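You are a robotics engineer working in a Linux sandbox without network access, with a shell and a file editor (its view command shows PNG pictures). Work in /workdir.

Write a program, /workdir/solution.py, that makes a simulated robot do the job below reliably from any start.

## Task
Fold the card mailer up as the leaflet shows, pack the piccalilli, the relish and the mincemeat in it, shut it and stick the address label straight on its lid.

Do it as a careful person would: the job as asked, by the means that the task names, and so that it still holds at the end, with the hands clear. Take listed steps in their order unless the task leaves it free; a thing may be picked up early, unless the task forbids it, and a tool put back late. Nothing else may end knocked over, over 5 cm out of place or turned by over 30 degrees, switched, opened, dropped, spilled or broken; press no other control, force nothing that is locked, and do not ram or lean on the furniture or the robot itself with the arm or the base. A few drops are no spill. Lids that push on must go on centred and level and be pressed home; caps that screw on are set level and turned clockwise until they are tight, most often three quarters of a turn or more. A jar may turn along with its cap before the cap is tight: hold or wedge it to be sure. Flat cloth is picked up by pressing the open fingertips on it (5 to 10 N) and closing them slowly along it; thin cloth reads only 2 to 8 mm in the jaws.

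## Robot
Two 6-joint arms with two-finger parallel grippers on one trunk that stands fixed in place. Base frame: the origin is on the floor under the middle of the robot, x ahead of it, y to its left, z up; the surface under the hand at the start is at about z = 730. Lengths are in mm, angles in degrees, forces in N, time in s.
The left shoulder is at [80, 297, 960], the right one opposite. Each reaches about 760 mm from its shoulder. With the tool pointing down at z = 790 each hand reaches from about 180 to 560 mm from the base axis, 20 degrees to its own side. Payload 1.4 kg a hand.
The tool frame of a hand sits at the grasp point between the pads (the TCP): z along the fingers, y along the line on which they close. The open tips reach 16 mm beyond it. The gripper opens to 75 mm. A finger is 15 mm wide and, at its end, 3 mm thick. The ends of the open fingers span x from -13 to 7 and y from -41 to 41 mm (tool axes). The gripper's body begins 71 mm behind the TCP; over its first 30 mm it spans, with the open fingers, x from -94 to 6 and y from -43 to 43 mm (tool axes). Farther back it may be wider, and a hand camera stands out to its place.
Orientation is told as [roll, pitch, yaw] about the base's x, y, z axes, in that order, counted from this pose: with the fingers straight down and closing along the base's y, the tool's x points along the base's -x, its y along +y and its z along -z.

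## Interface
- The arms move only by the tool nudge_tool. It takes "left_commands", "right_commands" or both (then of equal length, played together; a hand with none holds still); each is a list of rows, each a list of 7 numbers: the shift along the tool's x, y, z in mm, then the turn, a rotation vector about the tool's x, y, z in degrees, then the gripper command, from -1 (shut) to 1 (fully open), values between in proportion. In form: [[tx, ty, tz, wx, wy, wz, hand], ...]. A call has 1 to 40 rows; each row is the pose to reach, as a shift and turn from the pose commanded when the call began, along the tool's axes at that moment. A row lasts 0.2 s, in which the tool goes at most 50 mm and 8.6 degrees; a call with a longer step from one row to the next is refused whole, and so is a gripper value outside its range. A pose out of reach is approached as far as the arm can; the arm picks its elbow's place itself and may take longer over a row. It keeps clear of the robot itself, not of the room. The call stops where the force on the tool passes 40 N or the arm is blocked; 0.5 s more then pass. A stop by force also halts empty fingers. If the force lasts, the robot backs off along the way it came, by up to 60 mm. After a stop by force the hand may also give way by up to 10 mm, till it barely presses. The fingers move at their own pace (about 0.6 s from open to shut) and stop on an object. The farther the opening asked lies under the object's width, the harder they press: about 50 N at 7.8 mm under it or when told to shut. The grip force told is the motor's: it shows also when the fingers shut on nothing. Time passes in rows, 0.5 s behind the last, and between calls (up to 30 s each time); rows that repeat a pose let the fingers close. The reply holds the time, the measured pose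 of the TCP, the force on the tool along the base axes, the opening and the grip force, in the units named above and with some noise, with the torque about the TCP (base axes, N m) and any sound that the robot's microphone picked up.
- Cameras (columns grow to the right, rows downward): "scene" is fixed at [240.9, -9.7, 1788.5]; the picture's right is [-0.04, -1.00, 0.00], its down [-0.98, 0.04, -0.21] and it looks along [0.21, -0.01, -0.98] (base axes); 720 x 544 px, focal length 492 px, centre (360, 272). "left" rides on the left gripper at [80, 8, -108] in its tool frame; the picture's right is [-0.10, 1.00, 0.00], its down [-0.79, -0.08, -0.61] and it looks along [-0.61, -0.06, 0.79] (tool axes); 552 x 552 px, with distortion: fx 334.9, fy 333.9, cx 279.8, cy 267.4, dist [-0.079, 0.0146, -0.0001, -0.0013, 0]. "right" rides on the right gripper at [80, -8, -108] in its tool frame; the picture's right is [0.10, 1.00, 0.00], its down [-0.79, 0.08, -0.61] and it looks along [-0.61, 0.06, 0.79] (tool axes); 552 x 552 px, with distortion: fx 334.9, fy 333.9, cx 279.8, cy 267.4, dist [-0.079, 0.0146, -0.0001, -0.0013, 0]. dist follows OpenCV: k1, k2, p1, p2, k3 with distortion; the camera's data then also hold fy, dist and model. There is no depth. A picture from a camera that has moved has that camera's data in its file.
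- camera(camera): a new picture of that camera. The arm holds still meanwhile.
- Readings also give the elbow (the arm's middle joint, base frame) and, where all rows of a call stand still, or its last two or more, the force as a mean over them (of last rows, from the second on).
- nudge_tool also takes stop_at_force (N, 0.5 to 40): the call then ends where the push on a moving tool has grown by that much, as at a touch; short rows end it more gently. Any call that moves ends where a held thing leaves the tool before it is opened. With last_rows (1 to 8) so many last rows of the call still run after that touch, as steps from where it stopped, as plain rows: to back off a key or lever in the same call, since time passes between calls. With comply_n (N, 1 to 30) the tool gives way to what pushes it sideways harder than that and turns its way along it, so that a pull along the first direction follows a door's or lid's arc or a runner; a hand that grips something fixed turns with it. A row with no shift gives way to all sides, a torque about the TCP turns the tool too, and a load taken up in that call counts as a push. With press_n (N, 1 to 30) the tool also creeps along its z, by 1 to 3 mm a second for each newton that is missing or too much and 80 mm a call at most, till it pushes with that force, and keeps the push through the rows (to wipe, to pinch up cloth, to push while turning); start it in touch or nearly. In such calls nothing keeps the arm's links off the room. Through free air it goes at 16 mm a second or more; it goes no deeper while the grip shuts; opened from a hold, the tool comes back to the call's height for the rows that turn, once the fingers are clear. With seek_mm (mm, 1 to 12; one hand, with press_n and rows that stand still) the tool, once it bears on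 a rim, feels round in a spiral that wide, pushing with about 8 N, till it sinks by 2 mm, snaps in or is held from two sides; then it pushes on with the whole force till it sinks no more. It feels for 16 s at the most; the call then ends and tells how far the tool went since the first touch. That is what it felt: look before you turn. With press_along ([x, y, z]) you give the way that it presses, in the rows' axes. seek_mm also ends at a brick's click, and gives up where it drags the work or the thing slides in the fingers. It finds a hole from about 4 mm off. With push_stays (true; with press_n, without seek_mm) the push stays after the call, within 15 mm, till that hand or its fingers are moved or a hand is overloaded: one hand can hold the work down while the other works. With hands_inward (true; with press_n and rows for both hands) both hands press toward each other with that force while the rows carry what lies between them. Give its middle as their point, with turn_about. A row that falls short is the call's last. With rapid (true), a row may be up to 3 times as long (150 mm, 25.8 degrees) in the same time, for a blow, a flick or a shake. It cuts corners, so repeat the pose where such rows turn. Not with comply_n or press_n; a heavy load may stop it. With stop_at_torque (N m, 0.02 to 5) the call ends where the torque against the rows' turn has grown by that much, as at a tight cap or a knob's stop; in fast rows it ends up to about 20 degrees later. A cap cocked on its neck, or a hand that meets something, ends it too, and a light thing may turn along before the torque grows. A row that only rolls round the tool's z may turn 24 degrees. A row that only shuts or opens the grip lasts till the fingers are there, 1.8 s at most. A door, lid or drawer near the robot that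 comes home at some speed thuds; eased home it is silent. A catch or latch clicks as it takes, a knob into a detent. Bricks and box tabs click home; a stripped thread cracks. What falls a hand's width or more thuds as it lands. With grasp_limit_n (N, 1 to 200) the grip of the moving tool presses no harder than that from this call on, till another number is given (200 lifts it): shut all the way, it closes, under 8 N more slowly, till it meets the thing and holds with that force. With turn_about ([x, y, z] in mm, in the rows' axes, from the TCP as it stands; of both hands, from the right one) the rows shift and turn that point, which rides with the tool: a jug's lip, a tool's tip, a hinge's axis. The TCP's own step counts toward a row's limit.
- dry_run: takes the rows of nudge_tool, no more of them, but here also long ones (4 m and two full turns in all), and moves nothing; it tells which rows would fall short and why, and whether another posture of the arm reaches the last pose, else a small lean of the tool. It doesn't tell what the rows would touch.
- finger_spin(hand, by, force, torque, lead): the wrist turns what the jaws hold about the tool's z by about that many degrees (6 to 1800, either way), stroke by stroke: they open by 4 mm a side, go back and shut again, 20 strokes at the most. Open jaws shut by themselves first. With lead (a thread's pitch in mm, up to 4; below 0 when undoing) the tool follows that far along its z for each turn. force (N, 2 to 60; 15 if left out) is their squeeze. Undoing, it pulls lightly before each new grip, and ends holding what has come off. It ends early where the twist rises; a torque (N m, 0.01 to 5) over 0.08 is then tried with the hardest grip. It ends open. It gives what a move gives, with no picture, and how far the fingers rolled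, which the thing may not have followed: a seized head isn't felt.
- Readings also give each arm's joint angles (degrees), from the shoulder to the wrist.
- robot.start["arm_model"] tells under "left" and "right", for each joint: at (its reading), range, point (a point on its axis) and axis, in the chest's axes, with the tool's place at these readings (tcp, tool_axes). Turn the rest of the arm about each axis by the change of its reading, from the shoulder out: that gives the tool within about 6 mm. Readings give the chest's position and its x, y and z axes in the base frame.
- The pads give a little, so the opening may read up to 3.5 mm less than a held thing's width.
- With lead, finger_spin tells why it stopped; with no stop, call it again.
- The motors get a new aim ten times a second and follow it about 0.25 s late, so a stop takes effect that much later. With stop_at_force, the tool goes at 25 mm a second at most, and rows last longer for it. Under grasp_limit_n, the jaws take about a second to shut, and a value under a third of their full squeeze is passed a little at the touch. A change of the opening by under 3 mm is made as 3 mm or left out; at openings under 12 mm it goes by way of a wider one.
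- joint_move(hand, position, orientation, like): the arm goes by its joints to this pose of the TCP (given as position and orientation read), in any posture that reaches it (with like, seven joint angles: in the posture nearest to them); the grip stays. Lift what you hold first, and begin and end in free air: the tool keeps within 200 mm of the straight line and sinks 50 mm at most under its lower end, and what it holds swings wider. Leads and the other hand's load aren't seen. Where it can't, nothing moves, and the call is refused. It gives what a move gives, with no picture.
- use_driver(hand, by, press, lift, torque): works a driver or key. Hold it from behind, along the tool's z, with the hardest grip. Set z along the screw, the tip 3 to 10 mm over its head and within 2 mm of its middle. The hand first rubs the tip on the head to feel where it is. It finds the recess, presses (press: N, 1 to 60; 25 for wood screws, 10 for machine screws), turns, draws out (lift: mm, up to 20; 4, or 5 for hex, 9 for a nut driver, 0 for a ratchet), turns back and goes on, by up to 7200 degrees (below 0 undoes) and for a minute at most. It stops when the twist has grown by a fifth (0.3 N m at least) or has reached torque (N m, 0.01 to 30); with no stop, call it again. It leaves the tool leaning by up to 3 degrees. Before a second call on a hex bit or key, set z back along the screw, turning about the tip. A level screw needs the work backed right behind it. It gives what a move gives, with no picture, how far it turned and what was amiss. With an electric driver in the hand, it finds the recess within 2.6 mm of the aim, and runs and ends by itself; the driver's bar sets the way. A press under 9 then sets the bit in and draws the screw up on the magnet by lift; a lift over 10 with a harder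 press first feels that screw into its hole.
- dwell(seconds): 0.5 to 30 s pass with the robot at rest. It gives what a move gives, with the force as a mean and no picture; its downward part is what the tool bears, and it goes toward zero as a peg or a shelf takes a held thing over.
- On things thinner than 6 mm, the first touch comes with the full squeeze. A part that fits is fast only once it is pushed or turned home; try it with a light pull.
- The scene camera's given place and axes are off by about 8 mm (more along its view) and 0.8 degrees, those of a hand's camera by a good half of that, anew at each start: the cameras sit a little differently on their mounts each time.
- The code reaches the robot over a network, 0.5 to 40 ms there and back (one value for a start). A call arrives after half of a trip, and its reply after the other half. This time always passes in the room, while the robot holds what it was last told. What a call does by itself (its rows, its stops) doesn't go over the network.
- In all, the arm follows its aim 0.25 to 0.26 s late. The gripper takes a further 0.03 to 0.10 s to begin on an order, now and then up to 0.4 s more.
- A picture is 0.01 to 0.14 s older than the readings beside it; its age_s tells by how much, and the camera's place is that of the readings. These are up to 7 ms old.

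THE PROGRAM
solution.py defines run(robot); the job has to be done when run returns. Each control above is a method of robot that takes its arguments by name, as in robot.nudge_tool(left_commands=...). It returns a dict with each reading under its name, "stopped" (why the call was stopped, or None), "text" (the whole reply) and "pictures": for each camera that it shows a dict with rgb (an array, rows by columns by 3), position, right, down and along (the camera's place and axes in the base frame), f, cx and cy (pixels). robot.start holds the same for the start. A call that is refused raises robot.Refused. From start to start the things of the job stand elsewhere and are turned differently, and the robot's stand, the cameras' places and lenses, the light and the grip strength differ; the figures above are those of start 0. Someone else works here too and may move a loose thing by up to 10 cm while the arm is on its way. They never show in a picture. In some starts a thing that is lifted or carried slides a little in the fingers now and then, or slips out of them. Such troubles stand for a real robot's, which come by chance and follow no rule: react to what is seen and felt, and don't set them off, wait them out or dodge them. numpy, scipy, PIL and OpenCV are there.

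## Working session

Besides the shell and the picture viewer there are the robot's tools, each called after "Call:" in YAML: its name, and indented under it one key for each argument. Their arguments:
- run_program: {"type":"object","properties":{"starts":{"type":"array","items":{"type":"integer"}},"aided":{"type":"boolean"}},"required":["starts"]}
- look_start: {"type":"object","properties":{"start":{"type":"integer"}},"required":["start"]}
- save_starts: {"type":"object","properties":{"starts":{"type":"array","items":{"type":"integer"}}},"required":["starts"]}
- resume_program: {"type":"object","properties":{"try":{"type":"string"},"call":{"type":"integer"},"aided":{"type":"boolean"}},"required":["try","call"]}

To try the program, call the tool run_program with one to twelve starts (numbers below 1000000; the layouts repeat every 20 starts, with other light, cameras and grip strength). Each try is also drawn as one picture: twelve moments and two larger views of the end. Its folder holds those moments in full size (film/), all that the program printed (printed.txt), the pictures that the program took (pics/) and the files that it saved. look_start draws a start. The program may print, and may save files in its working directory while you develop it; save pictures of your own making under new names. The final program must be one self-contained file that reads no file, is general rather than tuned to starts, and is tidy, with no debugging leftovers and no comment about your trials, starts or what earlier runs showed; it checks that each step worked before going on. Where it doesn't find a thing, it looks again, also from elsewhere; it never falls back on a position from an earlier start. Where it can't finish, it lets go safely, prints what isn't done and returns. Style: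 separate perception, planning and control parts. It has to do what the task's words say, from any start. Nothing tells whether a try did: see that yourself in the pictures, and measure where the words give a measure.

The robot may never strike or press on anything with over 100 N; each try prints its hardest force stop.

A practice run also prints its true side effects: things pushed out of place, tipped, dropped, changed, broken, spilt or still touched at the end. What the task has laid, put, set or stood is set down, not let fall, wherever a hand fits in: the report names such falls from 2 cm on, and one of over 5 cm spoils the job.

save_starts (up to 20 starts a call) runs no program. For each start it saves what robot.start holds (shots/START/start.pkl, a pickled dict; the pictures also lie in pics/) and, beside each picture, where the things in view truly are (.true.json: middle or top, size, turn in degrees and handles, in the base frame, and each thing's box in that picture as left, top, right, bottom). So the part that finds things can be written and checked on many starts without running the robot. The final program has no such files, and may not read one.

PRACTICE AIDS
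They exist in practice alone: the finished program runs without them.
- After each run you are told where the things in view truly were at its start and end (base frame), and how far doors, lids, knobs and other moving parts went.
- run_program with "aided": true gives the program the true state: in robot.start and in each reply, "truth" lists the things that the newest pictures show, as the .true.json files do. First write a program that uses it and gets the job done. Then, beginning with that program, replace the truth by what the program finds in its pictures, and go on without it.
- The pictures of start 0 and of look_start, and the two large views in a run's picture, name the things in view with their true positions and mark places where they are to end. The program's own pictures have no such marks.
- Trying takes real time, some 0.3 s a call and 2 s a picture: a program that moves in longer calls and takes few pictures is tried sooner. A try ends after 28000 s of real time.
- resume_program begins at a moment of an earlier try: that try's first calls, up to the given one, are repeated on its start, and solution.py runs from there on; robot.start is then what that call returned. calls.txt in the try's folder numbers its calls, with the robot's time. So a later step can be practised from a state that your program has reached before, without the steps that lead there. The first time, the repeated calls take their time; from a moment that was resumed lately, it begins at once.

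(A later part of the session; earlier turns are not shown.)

View /workdir/v/m.png

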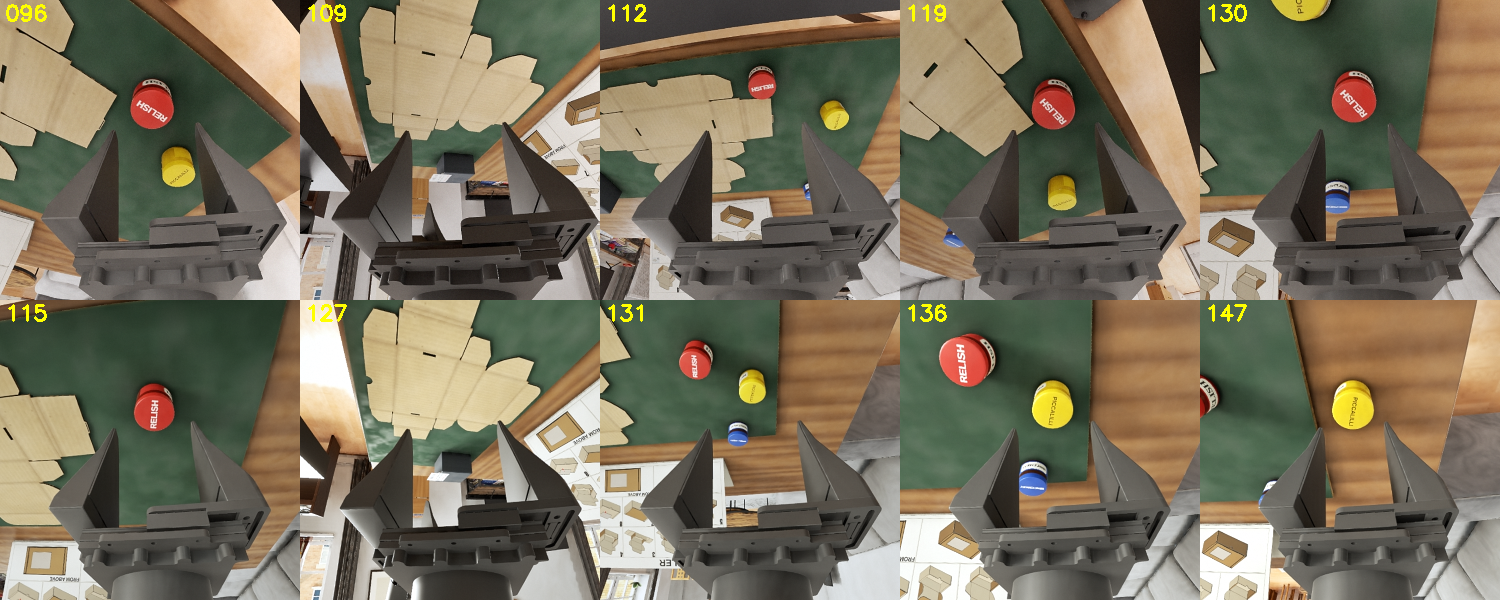

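Call:
run_program:
  starts: [449,451,453,454,455,456,457,458,459,460]

```text
start 449: the program ran to its end; ended at 441 s after 183 calls; force stops 0; side effects: none; picture: runs/131_start449/film.png
truly, at the start (base frame, mm): card mailer middle [339.0, -49.0, 740.0], turned -90.0 degrees; piccalilli middle [281.0, 294.0, 758.0], turned -174.0 degrees; card mailer inside top [343.0, -49.0, 742.0], turned -90.0 degrees; relish middle [242.0, 190.0, 758.0], turned -71.0 degrees; mincemeat middle [562.0, 323.0, 758.0], turned -87.0 degrees; address label middle [456.0, -383.0, 814.0], turned -90.0 degrees; card mailer front wall middle [261.0, -49.0, 740.0], turned to 0.0 degrees (shut 90.0, open 0.0); card mailer left inner wall middle [338.0, 128.0, 740.0], turned to -0.0 degrees (shut 90.0, open 0.0); card mailer right front ear middle [262.0, -159.0, 740.0], turned to -0.0 degrees (shut 90.0, open 0.0); card mailer left front ear middle [262.0, 61.0, 740.0], turned to -0.0 degrees (shut 90.0, open 0.0); card mailer left wall top middle [338.0, 99.0, 740.0], turned to -0.0 degrees (shut 90.0, open 0.0); card mailer right outer wall middle [339.0, -166.0, 740.0], turned to 0.0 degrees (shut 90.0, open 0.0); card mailer left outer wall middle [338.0, 69.0, 740.0], turned to 0.0 degrees (shut 90.0, open 0.0); parcel project board middle [406.0, -48.0, 734.0], turned -90.0 degrees; card mailer back wall middle [417.0, -48.0, 740.0], turned to -0.0 degrees (shut 90.0, open 0.0); card mailer right wall top middle [339.0, -196.0, 740.0], turned to -0.0 degrees (shut 90.0, open 0.0)
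truly, at the end (base frame, mm): card mailer middle [356.0, -3.0, 740.0], turned -90.0 degrees; piccalilli middle [281.0, 294.0, 758.0], turned -174.0 degrees; card mailer inside top [360.0, -3.0, 742.0], turned -90.0 degrees; relish middle [371.0, 317.0, 758.0], turned -1.0 degrees; mincemeat middle [562.0, 323.0, 758.0], turned -87.0 degrees; address label middle [456.0, -383.0, 814.0], turned -90.0 degrees; label feeder middle [508.0, -383.0, 776.0], turned -90.0 degrees; card mailer right inner wall middle [354.0, -179.0, 741.0], turned to -0.0 degrees (shut 90.0, open 0.0); card mailer left inner wall middle [357.0, 174.0, 741.0], turned to -0.0 degrees (shut 90.0, open 0.0); card mailer right wall top middle [354.0, -150.0, 741.0], turned to -0.0 degrees (shut 90.0, open 0.0); card mailer left wall top middle [357.0, 145.0, 741.0], turned to -0.0 degrees (shut 90.0, open 0.0); card mailer right front ear middle [299.0, -112.0, 765.0], turned to -1.2 degrees (shut 90.0, open 0.0); card mailer left front ear middle [300.0, 107.0, 765.0], turned to -1.2 degrees (shut 90.0, open 0.0)
truly, parts that move: card mailer front wall turns from 90 (shut) to 0 (open) degrees: 0 at the start, 0 to 135.7 on the way, 80.6 at the end; card mailer left inner wall turns from 90 (shut) to 0 (open) degrees: -0 at the start, -0 to -0 on the way, -0 at the end; card mailer right front ear turns from 90 (shut) to 0 (open) degrees: -0 at the start, -2.6 to -0 on the way, -1.2 at the end; card mailer left front ear turns from 90 (shut) to 0 (open) degrees: -0 at the start, -2.6 to -0 on the way, -1.2 at the end; card mailer left wall top turns from 90 (shut) to 0 (open) degrees: -0 at the start, -0 to -0 on the way, -0 at the end; card mailer right outer wall turns from 90 (shut) to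 0 (open) degrees: 0 at the start, 0 to 0.4 on the way, 0 at the end; card mailer left outer wall turns from 90 (shut) to 0 (open) degrees: 0 at the start, 0 to 0.6 on the way, 0 at the end; card mailer back wall turns from 90 (shut) to 0 (open) degrees: -0 at the start, -0 to 93.4 on the way, 35.6 at the end
Could not fold the back wall: there is no room for both hands at the mailer.
Could not fold the back wall: there is no room for both hands at the mailer.
Could not fold the back wall: there is no room for both hands at the mailer.
Could not fold the back wall: there is no room for both hands at the mailer.
Could not fold the back wall: there is no room for both hands at the mailer.
Could not fold the back wall: there is no room for both hands at the mailer.
Could not fold the back wall: there is no room for both hands at the mailer.
Could not fold the back wall: there is no room for both hands at the mailer.
Could not fold the back wall: there is no room for both hands at the mailer.
Could not fold the back wall: there is no room for both hands at the mailer.
Could not fold the back wall: there is no room for both hands at the mailer.
Could not fold the back wall: there is no room for both hands at the mailer.
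Not done: fold the back wall; fold the right ears; fold the left ears; right the back wall; fold the right wall; fold the left wall; pack the piccalilli; pack the relish; pack the mincemeat; fold the left wing; fold the right wing; fold the tuck flap; shut the lid; stick the label on.

start 451: the program ran to its end; ended at 1480 s after 693 calls; force stops 0; side effects: none; picture: runs/131_start451/film.png
truly, at the start (base frame, mm): card mailer middle [402.0, -32.0, 740.0], turned -91.0 degrees; piccalilli middle [368.0, 295.0, 758.0], turned 176.0 degrees; card mailer inside top [406.0, -32.0, 742.0], turned -91.0 degrees; relish middle [497.0, 307.0, 758.0], turned -91.0 degrees; mincemeat middle [634.0, 323.0, 758.0], turned -16.0 degrees; address label middle [514.0, -368.0, 814.0], turned -91.0 degrees; card mailer right front ear middle [324.0, -141.0, 740.0], turned to -0.0 degrees (shut 90.0, open 0.0); card mailer front wall middle [324.0, -31.0, 740.0], turned to 0.0 degrees (shut 90.0, open 0.0); card mailer right outer wall middle [400.0, -149.0, 740.0], turned to 0.0 degrees (shut 90.0, open 0.0); card mailer right wall top middle [400.0, -179.0, 740.0], turned to -0.0 degrees (shut 90.0, open 0.0); card mailer right inner wall middle [400.0, -208.0, 740.0], turned to -0.0 degrees (shut 90.0, open 0.0); card mailer right back ear middle [477.0, -142.0, 740.0], turned to 0.0 degrees (shut 90.0, open 0.0); parcel project board middle [469.0, -32.0, 734.0], turned -91.0 degrees; card mailer left front ear middle [326.0, 79.0, 740.0], turned to -0.0 degrees (shut 90.0, open 0.0); card mailer back wall middle [480.0, -33.0, 740.0], turned to -0.0 degrees (shut 90.0, open 0.0); card mailer left outer wall middle [403.0, 86.0, 740.0],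 turned to 0.0 degrees (shut 90.0, open 0.0)
truly, at the end (base frame, mm): address label middle [384.0, 17.0, 793.0], turned -90.0 degrees; label feeder middle [566.0, -369.0, 776.0], turned -90.0 degrees; card mailer left wall top middle [386.0, 127.0, 793.0], turned to 90.9 degrees (shut 90.0, open 0.0); card mailer left outer wall middle [386.0, 130.0, 767.0], turned to 89.5 degrees (shut 90.0, open 0.0); card mailer left lid wing middle [387.0, 118.0, 772.0], turned to 91.2 degrees (shut 90.0, open 0.0)
truly, parts that move: card mailer right front ear turns from 90 (shut) to 0 (open) degrees: -0 at the start, -4.3 to 163 on the way, 89.4 at the end; card mailer front wall turns from 90 (shut) to 0 (open) degrees: 0 at the start, 0 to 136.7 on the way, 89.3 at the end; card mailer right outer wall turns from 90 (shut) to 0 (open) degrees: 0 at the start, 0 to 90.6 on the way, 89.5 at the end; card mailer right wall top turns from 90 (shut) to 0 (open) degrees: -0 at the start, -0 to 98.3 on the way, 88.1 at the end; card mailer right inner wall turns from 90 (shut) to 0 (open) degrees: -0 at the start, -0 to 108.7 on the way, 91.1 at the end; card mailer right back ear turns from 90 (shut) to 0 (open) degrees: 0 at the start, -39.2 to 156 on the way, 89.4 at the end; card mailer left front ear turns from 90 (shut) to 0 (open) degrees: -0 at the start, -4.3 to 164 on the way, 89.5 at the end; card mailer back wall turns from 90 (shut) to 0 (open) degrees: -0 at the start, -0 to 151.9 on the way, 91.2 at the end
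Could not pack the relish: the relish is not in the hand.
The mailer is folded, packed, shut and labelled.

start 453: the program ran to its end; ended at 1444 s after 648 calls; force stops 0; side effects: none; picture: runs/131_start453/film.png
truly, at the start (base frame, mm): card mailer middle [344.0, -69.0, 740.0], turned -91.0 degrees; piccalilli middle [273.0, 247.0, 758.0], turned 4.0 degrees; card mailer inside top [348.0, -69.0, 742.0], turned -91.0 degrees; relish middle [334.0, 321.0, 758.0], turned -52.0 degrees; mincemeat middle [577.0, 270.0, 758.0], turned 14.0 degrees; address label middle [455.0, -406.0, 814.0], turned -91.0 degrees; card mailer right front ear middle [266.0, -178.0, 740.0], turned to -0.0 degrees (shut 90.0, open 0.0); card mailer right outer wall middle [342.0, -187.0, 740.0], turned to 0.0 degrees (shut 90.0, open 0.0); card mailer front wall middle [266.0, -68.0, 740.0], turned to 0.0 degrees (shut 90.0, open 0.0); card mailer right wall top middle [342.0, -217.0, 740.0], turned to -0.0 degrees (shut 90.0, open 0.0); card mailer right inner wall middle [341.0, -246.0, 740.0], turned to -0.0 degrees (shut 90.0, open 0.0); card mailer right back ear middle [419.0, -180.0, 740.0], turned to 0.0 degrees (shut 90.0, open 0.0); card mailer back wall middle [422.0, -71.0, 740.0], turned to -0.0 degrees (shut 90.0, open 0.0); parcel project board middle [411.0, -70.0, 734.0], turned -91.0 degrees; card mailer left front ear middle [269.0, 42.0, 740.0], turned to -0.0 degrees (shut 90.0, open 0.0); card mailer left outer wall middle [346.0, 48.0, 740.0], turned to 0.0 degrees (shut 90.0, open 0.0)
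truly, at the end (base frame, mm): address label middle [383.0, 19.0, 793.0], turned -90.0 degrees; label feeder middle [508.0, -407.0, 776.0], turned -89.0 degrees; card mailer left wall top middle [384.0, 127.0, 794.0], turned to 82.5 degrees (shut 90.0, open 0.0); card mailer left outer wall middle [384.0, 130.0, 767.0], turned to 89.5 degrees (shut 90.0, open 0.0); card mailer left inner wall middle [384.0, 123.0, 769.0], turned to 96.6 degrees (shut 90.0, open 0.0); card mailer left lid wing middle [384.0, 117.0, 772.0], turned to 93.7 degrees (shut 90.0, open 0.0)
truly, parts that move: card mailer right front ear turns from 90 (shut) to 0 (open) degrees: -0 at the start, -3 to 159.2 on the way, 89.4 at the end; card mailer right outer wall turns from 90 (shut) to 0 (open) degrees: 0 at the start, 0 to 90.5 on the way, 89.5 at the end; card mailer front wall turns from 90 (shut) to 0 (open) degrees: 0 at the start, 0 to 136 on the way, 89.3 at the end; card mailer right wall top turns from 90 (shut) to 0 (open) degrees: -0 at the start, -0 to 98.1 on the way, 85.7 at the end; card mailer right inner wall turns from 90 (shut) to 0 (open) degrees: -0 at the start, -0 to 107 on the way, 93.5 at the end; card mailer right back ear turns from 90 (shut) to 0 (open) degrees: 0 at the start, -32.3 to 159.4 on the way, 89.4 at the end; card mailer back wall turns from 90 (shut) to 0 (open) degrees: -0 at the start, -0.1 to 150 on the way, 91.2 at the end; card mailer left front ear turns from 90 (shut) to 0 (open) degrees: -0 at the start, -3 to 154.2 on the way, 89.4 at the end
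The mailer is folded, packed, shut and labelled.

start 454: the program ran to its end; ended at 1541 s after 700 calls; force stops 0; side effects: none; picture: runs/131_start454/film.png
truly, at the start (base frame, mm): card mailer middle [351.0, -105.0, 740.0], turned -89.0 degrees; piccalilli middle [290.0, 232.0, 758.0], turned 161.0 degrees; card mailer inside top [355.0, -105.0, 742.0], turned -89.0 degrees; relish middle [438.0, 340.0, 755.0], turned -14.0 degrees; mincemeat middle [599.0, 225.0, 758.0], turned -38.0 degrees; address label middle [472.0, -438.0, 814.0], turned -89.0 degrees; card mailer left inner wall middle [349.0, 72.0, 740.0], turned to -0.0 degrees (shut 90.0, open 0.0); card mailer front wall middle [274.0, -106.0, 740.0], turned to 0.0 degrees (shut 90.0, open 0.0); card mailer left wall top middle [349.0, 43.0, 740.0], turned to -0.0 degrees (shut 90.0, open 0.0); card mailer right front ear middle [276.0, -216.0, 740.0], turned to -0.0 degrees (shut 90.0, open 0.0); card mailer right outer wall middle [353.0, -222.0, 740.0], turned to 0.0 degrees (shut 90.0, open 0.0); card mailer left outer wall middle [350.0, 13.0, 740.0], turned to 0.0 degrees (shut 90.0, open 0.0); card mailer right wall top middle [354.0, -252.0, 740.0], turned to -0.0 degrees (shut 90.0, open 0.0); card mailer back wall middle [430.0, -103.0, 740.0], turned to -0.0 degrees (shut 90.0, open 0.0); parcel project board middle [418.0, -104.0, 734.0], turned -89.0 degrees; card mailer left back ear middle [426.0, 6.0, 740.0], turned to 0.0 degrees (shut 90.0, open 0.0)
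truly, at the end (base frame, mm): address label middle [382.0, 21.0, 793.0], turned -91.0 degrees; label feeder middle [525.0, -437.0, 776.0], turned -89.0 degrees; card mailer left wall top middle [385.0, 129.0, 793.0], turned to 91.5 degrees (shut 90.0, open 0.0); card mailer left outer wall middle [385.0, 132.0, 767.0], turned to 89.5 degrees (shut 90.0, open 0.0); card mailer left inner wall middle [385.0, 125.0, 768.0], turned to 87.7 degrees (shut 90.0, open 0.0); card mailer left lid wing middle [385.0, 119.0, 772.0], turned to 94.3 degrees (shut 90.0, open 0.0)
truly, parts that move: card mailer left inner wall turns from 90 (shut) to 0 (open) degrees: -0 at the start, -0 to 110.1 on the way, 87.7 at the end; card mailer front wall turns from 90 (shut) to 0 (open) degrees: 0 at the start, 0 to 135.6 on the way, 89.3 at the end; card mailer left wall top turns from 90 (shut) to 0 (open) degrees: -0 at the start, -0.3 to 99.4 on the way, 91.5 at the end; card mailer right front ear turns from 90 (shut) to 0 (open) degrees: -0 at the start, -2.4 to 163.4 on the way, 89.4 at the end; card mailer right outer wall turns from 90 (shut) to 0 (open) degrees: 0 at the start, 0 to 90.6 on the way, 89.5 at the end; card mailer left outer wall turns from 90 (shut) to 0 (open) degrees: 0 at the start, -1.1 to 90.5 on the way, 89.5 at the end; card mailer right wall top turns from 90 (shut) to 0 (open) degrees: -0 at the start, -0 to 98.6 on the way, 85.7 at the end; card mailer back wall turns from 90 (shut) to 0 (open) degrees: -0 at the start, -0 to 150.6 on the way, 91.2 at the end
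The mailer is folded, packed, shut and labelled.

start 455: the program ran to its end; ended at 1479 s after 677 calls; force stops 0; side effects: none; picture: runs/131_start455/film.png
truly, at the start (base frame, mm): card mailer middle [401.0, 22.0, 740.0], turned -91.0 degrees; piccalilli middle [306.0, 264.0, 758.0], turned 97.0 degrees; card mailer inside top [405.0, 22.0, 742.0], turned -91.0 degrees; relish middle [340.0, 346.0, 758.0], turned 78.0 degrees; mincemeat middle [582.0, 310.0, 758.0], turned -76.0 degrees; address label middle [513.0, -314.0, 814.0], turned -91.0 degrees; card mailer left inner wall middle [404.0, 199.0, 740.0], turned to -0.0 degrees (shut 90.0, open 0.0); card mailer left front ear middle [326.0, 133.0, 740.0], turned to -0.0 degrees (shut 90.0, open 0.0); card mailer left wall top middle [403.0, 170.0, 740.0], turned to -0.0 degrees (shut 90.0, open 0.0); card mailer left outer wall middle [403.0, 140.0, 740.0], turned to 0.0 degrees (shut 90.0, open 0.0); card mailer left back ear middle [479.0, 131.0, 740.0], turned to 0.0 degrees (shut 90.0, open 0.0); card mailer front wall middle [323.0, 23.0, 740.0], turned to 0.0 degrees (shut 90.0, open 0.0); card mailer left lid wing middle [558.0, 119.0, 740.0], turned to 0.0 degrees (shut 90.0, open 0.0); parcel project board middle [468.0, 22.0, 734.0], turned -91.0 degrees; card mailer back wall middle [479.0, 21.0, 740.0], turned to -0.0 degrees (shut 90.0, open 0.0); label feeder middle [565.0, -315.0, 776.0], turned -91.0 degrees
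truly, at the end (base frame, mm): address label middle [385.0, 18.0, 793.0], turned -89.0 degrees; label feeder middle [565.0, -315.0, 776.0], turned -90.0 degrees; card mailer left wall top middle [384.0, 129.0, 793.0], turned to 91.7 degrees (shut 90.0, open 0.0); card mailer left outer wall middle [384.0, 132.0, 767.0], turned to 89.5 degrees (shut 90.0, open 0.0); card mailer left inner wall middle [384.0, 125.0, 768.0], turned to 87.6 degrees (shut 90.0, open 0.0); card mailer left lid wing middle [385.0, 120.0, 772.0], turned to 92.1 degrees (shut 90.0, open 0.0)
truly, parts that move: card mailer left inner wall turns from 90 (shut) to 0 (open) degrees: -0 at the start, -0 to 110.8 on the way, 87.6 at the end; card mailer left front ear turns from 90 (shut) to 0 (open) degrees: -0 at the start, -2.8 to 158.5 on the way, 89.4 at the end; card mailer left wall top turns from 90 (shut) to 0 (open) degrees: -0 at the start, -0.4 to 99.4 on the way, 91.7 at the end; card mailer left outer wall turns from 90 (shut) to 0 (open) degrees: 0 at the start, -2.2 to 90.5 on the way, 89.5 at the end; card mailer left back ear turns from 90 (shut) to 0 (open) degrees: 0 at the start, -34.6 to 155.3 on the way, 89.4 at the end; card mailer front wall turns from 90 (shut) to 0 (open) degrees: 0 at the start, 0 to 135.8 on the way, 89.3 at the end; card mailer left lid wing turns from 90 (shut) to 0 (open) degrees: 0 at the start, -0.8 to 158 on the way, 92.1 at the end; card mailer back wall turns from 90 (shut) to 0 (open) degrees: -0 at the start, -0.1 to 152.3 on the way, 91.2 at the end
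The mailer is folded, packed, shut and labelled.

start 456: the program ran to its end; ended at 1483 s after 678 calls; force stops 0; side effects: none; picture: runs/131_start456/film.png
truly, at the start (base frame, mm): card mailer middle [285.0, -53.0, 740.0], turned -90.0 degrees; piccalilli middle [245.0, 297.0, 758.0], turned 142.0 degrees; card mailer inside top [289.0, -53.0, 742.0], turned -90.0 degrees; relish middle [209.0, 186.0, 758.0], turned 102.0 degrees; mincemeat middle [515.0, 282.0, 758.0], turned 1.0 degrees; address label middle [399.0, -389.0, 814.0], turned -90.0 degrees; card mailer left inner wall middle [287.0, 123.0, 740.0], turned to -0.0 degrees (shut 90.0, open 0.0); card mailer left wall top middle [286.0, 94.0, 740.0], turned to -0.0 degrees (shut 90.0, open 0.0); card mailer right back ear middle [361.0, -164.0, 740.0], turned to 0.0 degrees (shut 90.0, open 0.0); card mailer back wall middle [364.0, -54.0, 740.0], turned to -0.0 degrees (shut 90.0, open 0.0); card mailer right outer wall middle [285.0, -171.0, 740.0], turned to 0.0 degrees (shut 90.0, open 0.0); card mailer left outer wall middle [286.0, 64.0, 740.0], turned to 0.0 degrees (shut 90.0, open 0.0); parcel project board middle [352.0, -54.0, 734.0], turned -90.0 degrees; card mailer left back ear middle [363.0, 56.0, 740.0], turned to 0.0 degrees (shut 90.0, open 0.0); card mailer right wall top middle [284.0, -201.0, 740.0], turned to -0.0 degrees (shut 90.0, open 0.0); card mailer left front ear middle [209.0, 57.0, 740.0], turned to -0.0 degrees (shut 90.0, open 0.0)
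truly, at the end (base frame, mm): address label middle [382.0, 15.0, 793.0], turned -89.0 degrees; label feeder middle [452.0, -390.0, 776.0], turned -90.0 degrees; card mailer left wall top middle [383.0, 126.0, 794.0], turned to 89.9 degrees (shut 90.0, open 0.0); card mailer left outer wall middle [383.0, 130.0, 767.0], turned to 89.5 degrees (shut 90.0, open 0.0); card mailer left lid wing middle [384.0, 118.0, 772.0], turned to 91.9 degrees (shut 90.0, open 0.0)
truly, parts that move: card mailer left inner wall turns from 90 (shut) to 0 (open) degrees: -0 at the start, -0 to 109.2 on the way, 89.3 at the end; card mailer left wall top turns from 90 (shut) to 0 (open) degrees: -0 at the start, -0.3 to 99.3 on the way, 89.9 at the end; card mailer right back ear turns from 90 (shut) to 0 (open) degrees: 0 at the start, -31.6 to 157.6 on the way, 89.4 at the end; card mailer back wall turns from 90 (shut) to 0 (open) degrees: -0 at the start, -0 to 149.7 on the way, 91.2 at the end; card mailer right outer wall turns from 90 (shut) to 0 (open) degrees: 0 at the start, 0 to 90.5 on the way, 89.5 at the end; card mailer left outer wall turns from 90 (shut) to 0 (open) degrees: 0 at the start, -0.3 to 90.5 on the way, 89.5 at the end; card mailer left back ear turns from 90 (shut) to 0 (open) degrees: 0 at the start, -13.5 to 157.6 on the way, 89.4 at the end; card mailer right wall top turns from 90 (shut) to 0 (open) degrees: -0 at the start, -0 to 97.9 on the way, 82.1 at the end
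The mailer is folded, packed, shut and labelled.

start 457: the program ran to its end; ended at 1675 s after 774 calls; force stops 0; side effects: none; picture: runs/131_start457/film.png
truly, at the start (base frame, mm): card mailer middle [386.0, 6.0, 740.0], turned -89.0 degrees; piccalilli middle [308.0, 261.0, 758.0], turned -16.0 degrees; card mailer inside top [390.0, 6.0, 742.0], turned -89.0 degrees; relish middle [486.0, 203.0, 758.0], turned 110.0 degrees; mincemeat middle [657.0, 335.0, 755.0], turned -104.0 degrees; address label middle [507.0, -327.0, 814.0], turned -89.0 degrees; card mailer right front ear middle [311.0, -105.0, 740.0], turned to -0.0 degrees (shut 90.0, open 0.0); card mailer front wall middle [308.0, 5.0, 740.0], turned to 0.0 degrees (shut 90.0, open 0.0); card mailer right outer wall middle [388.0, -111.0, 740.0], turned to 0.0 degrees (shut 90.0, open 0.0); card mailer right wall top middle [388.0, -141.0, 740.0], turned to -0.0 degrees (shut 90.0, open 0.0); card mailer right inner wall middle [389.0, -170.0, 740.0], turned to -0.0 degrees (shut 90.0, open 0.0); card mailer left front ear middle [308.0, 115.0, 740.0], turned to -0.0 degrees (shut 90.0, open 0.0); card mailer right back ear middle [464.0, -102.0, 740.0], turned to 0.0 degrees (shut 90.0, open 0.0); parcel project board middle [453.0, 7.0, 734.0], turned -89.0 degrees; card mailer back wall middle [464.0, 7.0, 740.0], turned to -0.0 degrees (shut 90.0, open 0.0); card mailer left wall top middle [384.0, 153.0, 740.0], turned to -0.0 degrees (shut 90.0, open 0.0)
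truly, at the end (base frame, mm): address label middle [379.0, 17.0, 793.0], turned -93.0 degrees; label feeder middle [559.0, -326.0, 776.0], turned -89.0 degrees; card mailer left wall top middle [383.0, 126.0, 793.0], turned to 90.5 degrees (shut 90.0, open 0.0); card mailer left outer wall middle [383.0, 129.0, 767.0], turned to 89.5 degrees (shut 90.0, open 0.0); card mailer left inner wall middle [383.0, 122.0, 768.0], turned to 88.7 degrees (shut 90.0, open 0.0); card mailer left lid wing middle [384.0, 117.0, 772.0], turned to 92.9 degrees (shut 90.0, open 0.0)
truly, parts that move: card mailer right front ear turns from 90 (shut) to 0 (open) degrees: -0 at the start, -2.7 to 160.5 on the way, 89.4 at the end; card mailer front wall turns from 90 (shut) to 0 (open) degrees: 0 at the start, 0 to 135.8 on the way, 89.3 at the end; card mailer right outer wall turns from 90 (shut) to 0 (open) degrees: 0 at the start, 0 to 90.5 on the way, 89.5 at the end; card mailer right wall top turns from 90 (shut) to 0 (open) degrees: -0 at the start, -0.1 to 98.1 on the way, 83.8 at the end; card mailer right inner wall turns from 90 (shut) to 0 (open) degrees: -0 at the start, -0 to 107.2 on the way, 95.3 at the end; card mailer left front ear turns from 90 (shut) to 0 (open) degrees: -0 at the start, -2.7 to 154.5 on the way, 89.4 at the end; card mailer right back ear turns from 90 (shut) to 0 (open) degrees: 0 at the start, -32.6 to 154.4 on the way, 89.4 at the end; card mailer back wall turns from 90 (shut) to 0 (open) degrees: -0 at the start, -0 to 150 on the way, 91.2 at the end
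The mailer is folded, packed, shut and labelled.

start 458: the program ran to its end; ended at 1506 s after 673 calls; force stops 0; side effects: none; picture: runs/131_start458/film.png
truly, at the start (base frame, mm): card mailer middle [342.0, -103.0, 740.0], turned -91.0 degrees; piccalilli middle [247.0, 82.0, 758.0], turned -139.0 degrees; card mailer inside top [346.0, -103.0, 742.0], turned -91.0 degrees; relish middle [355.0, 170.0, 758.0], turned 42.0 degrees; mincemeat middle [577.0, 227.0, 758.0], turned 164.0 degrees; address label middle [454.0, -439.0, 814.0], turned -91.0 degrees; card mailer left front ear middle [266.0, 8.0, 740.0], turned to -0.0 degrees (shut 90.0, open 0.0); card mailer right outer wall middle [341.0, -220.0, 740.0], turned to 0.0 degrees (shut 90.0, open 0.0); card mailer left wall top middle [344.0, 45.0, 740.0], turned to -0.0 degrees (shut 90.0, open 0.0); card mailer left inner wall middle [344.0, 74.0, 740.0], turned to -0.0 degrees (shut 90.0, open 0.0); card mailer right back ear middle [417.0, -213.0, 740.0], turned to 0.0 degrees (shut 90.0, open 0.0); card mailer back wall middle [420.0, -104.0, 740.0], turned to -0.0 degrees (shut 90.0, open 0.0); card mailer left outer wall middle [343.0, 15.0, 740.0], turned to 0.0 degrees (shut 90.0, open 0.0); card mailer right wall top middle [340.0, -250.0, 740.0], turned to -0.0 degrees (shut 90.0, open 0.0); parcel project board middle [409.0, -104.0, 734.0], turned -91.0 degrees; card mailer right front ear middle [264.0, -212.0, 740.0], turned to -0.0 degrees (shut 90.0, open 0.0)
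truly, at the end (base frame, mm): address label middle [389.0, 15.0, 794.0], turned -92.0 degrees; label feeder middle [506.0, -440.0, 776.0], turned -90.0 degrees; card mailer left wall top middle [387.0, 127.0, 793.0], turned to 90.6 degrees (shut 90.0, open 0.0); card mailer left front ear middle [357.0, 128.0, 766.0], turned to 89.4 degrees (shut 90.0, open 0.0); card mailer left outer wall middle [387.0, 131.0, 767.0], turned to 89.5 degrees (shut 90.0, open 0.0); card mailer left lid wing middle [387.0, 118.0, 772.0], turned to 93.7 degrees (shut 90.0, open 0.0)
truly, parts that move: card mailer left front ear turns from 90 (shut) to 0 (open) degrees: -0 at the start, -2 to 154.9 on the way, 89.4 at the end; card mailer right outer wall turns from 90 (shut) to 0 (open) degrees: 0 at the start, 0 to 90.5 on the way, 89.5 at the end; card mailer left wall top turns from 90 (shut) to 0 (open) degrees: -0 at the start, -0.3 to 99.2 on the way, 90.6 at the end; card mailer left inner wall turns from 90 (shut) to 0 (open) degrees: -0 at the start, -0 to 109.3 on the way, 88.6 at the end; card mailer right back ear turns from 90 (shut) to 0 (open) degrees: 0 at the start, -40.6 to 159.6 on the way, 89.4 at the end; card mailer back wall turns from 90 (shut) to 0 (open) degrees: -0 at the start, -0 to 152.2 on the way, 91.2 at the end; card mailer left outer wall turns from 90 (shut) to 0 (open) degrees: 0 at the start, -2.1 to 90.5 on the way, 89.5 at the end; card mailer right wall top turns from 90 (shut) to 0 (open) degrees: -0 at the start, -0 to 97.8 on the way, 90.3 at the end
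The mailer is folded, packed, shut and labelled.

start 459: the program ran to its end; ended at 1539 s after 705 calls; force stops 0; side effects: none; picture: runs/131_start459/film.png
truly, at the start (base frame, mm): card mailer middle [349.0, -146.0, 740.0], turned -91.0 degrees; piccalilli middle [315.0, 107.0, 758.0], turned -44.0 degrees; card mailer inside top [353.0, -146.0, 742.0], turned -91.0 degrees; relish middle [324.0, 216.0, 758.0], turned 76.0 degrees; mincemeat middle [626.0, 152.0, 756.0], turned 11.0 degrees; address label middle [461.0, -482.0, 814.0], turned -91.0 degrees; card mailer left inner wall middle [351.0, 30.0, 740.0], turned to -0.0 degrees (shut 90.0, open 0.0); card mailer left front ear middle [273.0, -35.0, 740.0], turned to -0.0 degrees (shut 90.0, open 0.0); card mailer left wall top middle [350.0, 1.0, 740.0], turned to -0.0 degrees (shut 90.0, open 0.0); card mailer left outer wall middle [350.0, -29.0, 740.0], turned to 0.0 degrees (shut 90.0, open 0.0); card mailer left back ear middle [427.0, -37.0, 740.0], turned to 0.0 degrees (shut 90.0, open 0.0); card mailer front wall middle [271.0, -145.0, 740.0], turned to 0.0 degrees (shut 90.0, open 0.0); card mailer right front ear middle [271.0, -255.0, 740.0], turned to -0.0 degrees (shut 90.0, open 0.0); card mailer right outer wall middle [347.0, -264.0, 740.0], turned to 0.0 degrees (shut 90.0, open 0.0); card mailer back wall middle [427.0, -147.0, 740.0], turned to -0.0 degrees (shut 90.0, open 0.0); parcel project board middle [416.0, -147.0, 734.0], turned -91.0 degrees
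truly, at the end (base frame, mm): address label middle [385.0, 21.0, 793.0], turned -84.0 degrees; label feeder middle [515.0, -484.0, 776.0], turned -88.0 degrees; card mailer left wall top middle [381.0, 129.0, 793.0], turned to 91.0 degrees (shut 90.0, open 0.0); card mailer left outer wall middle [381.0, 132.0, 767.0], turned to 89.5 degrees (shut 90.0, open 0.0); card mailer left lid wing middle [382.0, 120.0, 772.0], turned to 93.5 degrees (shut 90.0, open 0.0); parcel project board middle [416.0, -147.0, 734.0], turned -91.0 degrees
truly, parts that move: card mailer left inner wall turns from 90 (shut) to 0 (open) degrees: -0 at the start, -0 to 110.6 on the way, 88.2 at the end; card mailer left front ear turns from 90 (shut) to 0 (open) degrees: -0 at the start, -3.5 to 159.7 on the way, 89.4 at the end; card mailer left wall top turns from 90 (shut) to 0 (open) degrees: -0 at the start, -0.3 to 99.2 on the way, 91 at the end; card mailer left outer wall turns from 90 (shut) to 0 (open) degrees: 0 at the start, -5.1 to 90.5 on the way, 89.5 at the end; card mailer left back ear turns from 90 (shut) to 0 (open) degrees: 0 at the start, -36.2 to 159.4 on the way, 89.4 at the end; card mailer front wall turns from 90 (shut) to 0 (open) degrees: 0 at the start, 0 to 136.3 on the way, 89.3 at the end; card mailer right front ear turns from 90 (shut) to 0 (open) degrees: -0 at the start, -3.5 to 163.6 on the way, 89.4 at the end; card mailer right outer wall turns from 90 (shut) to 0 (open) degrees: 0 at the start, 0 to 90.6 on the way, 89.5 at the end
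The mailer is folded, packed, shut and labelled.

start 460: the program ran to its end; ended at 1474 s after 672 calls; force stops 0; side effects: none; picture: runs/131_start460/film.png
truly, at the start (base frame, mm): card mailer middle [388.0, 18.0, 740.0], turned -90.0 degrees; piccalilli middle [343.0, 281.0, 758.0], turned -60.0 degrees; card mailer inside top [392.0, 18.0, 742.0], turned -90.0 degrees; relish middle [478.0, 359.0, 758.0], turned -90.0 degrees; mincemeat middle [662.0, 334.0, 755.0], turned 23.0 degrees; address label middle [506.0, -316.0, 814.0], turned -90.0 degrees; card mailer right front ear middle [312.0, -92.0, 740.0], turned to -0.0 degrees (shut 90.0, open 0.0); card mailer front wall middle [311.0, 18.0, 740.0], turned to 0.0 degrees (shut 90.0, open 0.0); card mailer right outer wall middle [389.0, -99.0, 740.0], turned to 0.0 degrees (shut 90.0, open 0.0); card mailer right wall top middle [389.0, -129.0, 740.0], turned to -0.0 degrees (shut 90.0, open 0.0); card mailer left inner wall middle [387.0, 195.0, 740.0], turned to -0.0 degrees (shut 90.0, open 0.0); card mailer right inner wall middle [389.0, -158.0, 740.0], turned to -0.0 degrees (shut 90.0, open 0.0); card mailer left wall top middle [387.0, 166.0, 740.0], turned to -0.0 degrees (shut 90.0, open 0.0); card mailer left front ear middle [311.0, 127.0, 740.0], turned to -0.0 degrees (shut 90.0, open 0.0); card mailer left outer wall middle [388.0, 136.0, 740.0], turned to 0.0 degrees (shut 90.0, open 0.0); card mailer right back ear middle [466.0, -91.0, 740.0], turned to 0.0 degrees (shut 90.0, open 0.0)
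truly, at the end (base frame, mm): address label middle [386.0, 18.0, 793.0], turned -90.0 degrees; label feeder middle [559.0, -316.0, 776.0], turned -89.0 degrees; card mailer left wall top middle [388.0, 127.0, 793.0], turned to 91.4 degrees (shut 90.0, open 0.0); card mailer left outer wall middle [388.0, 130.0, 767.0], turned to 89.5 degrees (shut 90.0, open 0.0); card mailer left lid wing middle [389.0, 118.0, 772.0], turned to 93.2 degrees (shut 90.0, open 0.0)
truly, parts that move: card mailer right front ear turns from 90 (shut) to 0 (open) degrees: -0 at the start, -2.7 to 164.2 on the way, 89.4 at the end; card mailer front wall turns from 90 (shut) to 0 (open) degrees: 0 at the start, 0 to 135.8 on the way, 89.3 at the end; card mailer right outer wall turns from 90 (shut) to 0 (open) degrees: 0 at the start, 0 to 90.5 on the way, 89.5 at the end; card mailer right wall top turns from 90 (shut) to 0 (open) degrees: -0 at the start, -0 to 98.7 on the way, 88.8 at the end; card mailer left inner wall turns from 90 (shut) to 0 (open) degrees: -0 at the start, -0 to 109.7 on the way, 87.9 at the end; card mailer right inner wall turns from 90 (shut) to 0 (open) degrees: -0 at the start, -0 to 110.6 on the way, 90.4 at the end; card mailer left wall top turns from 90 (shut) to 0 (open) degrees: -0 at the start, -0.3 to 99.3 on the way, 91.4 at the end; card mailer left front ear turns from 90 (shut) to 0 (open) degrees: -0 at the start, -2.7 to 157.1 on the way, 89.4 at the end
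The mailer is folded, packed, shut and labelled.
```

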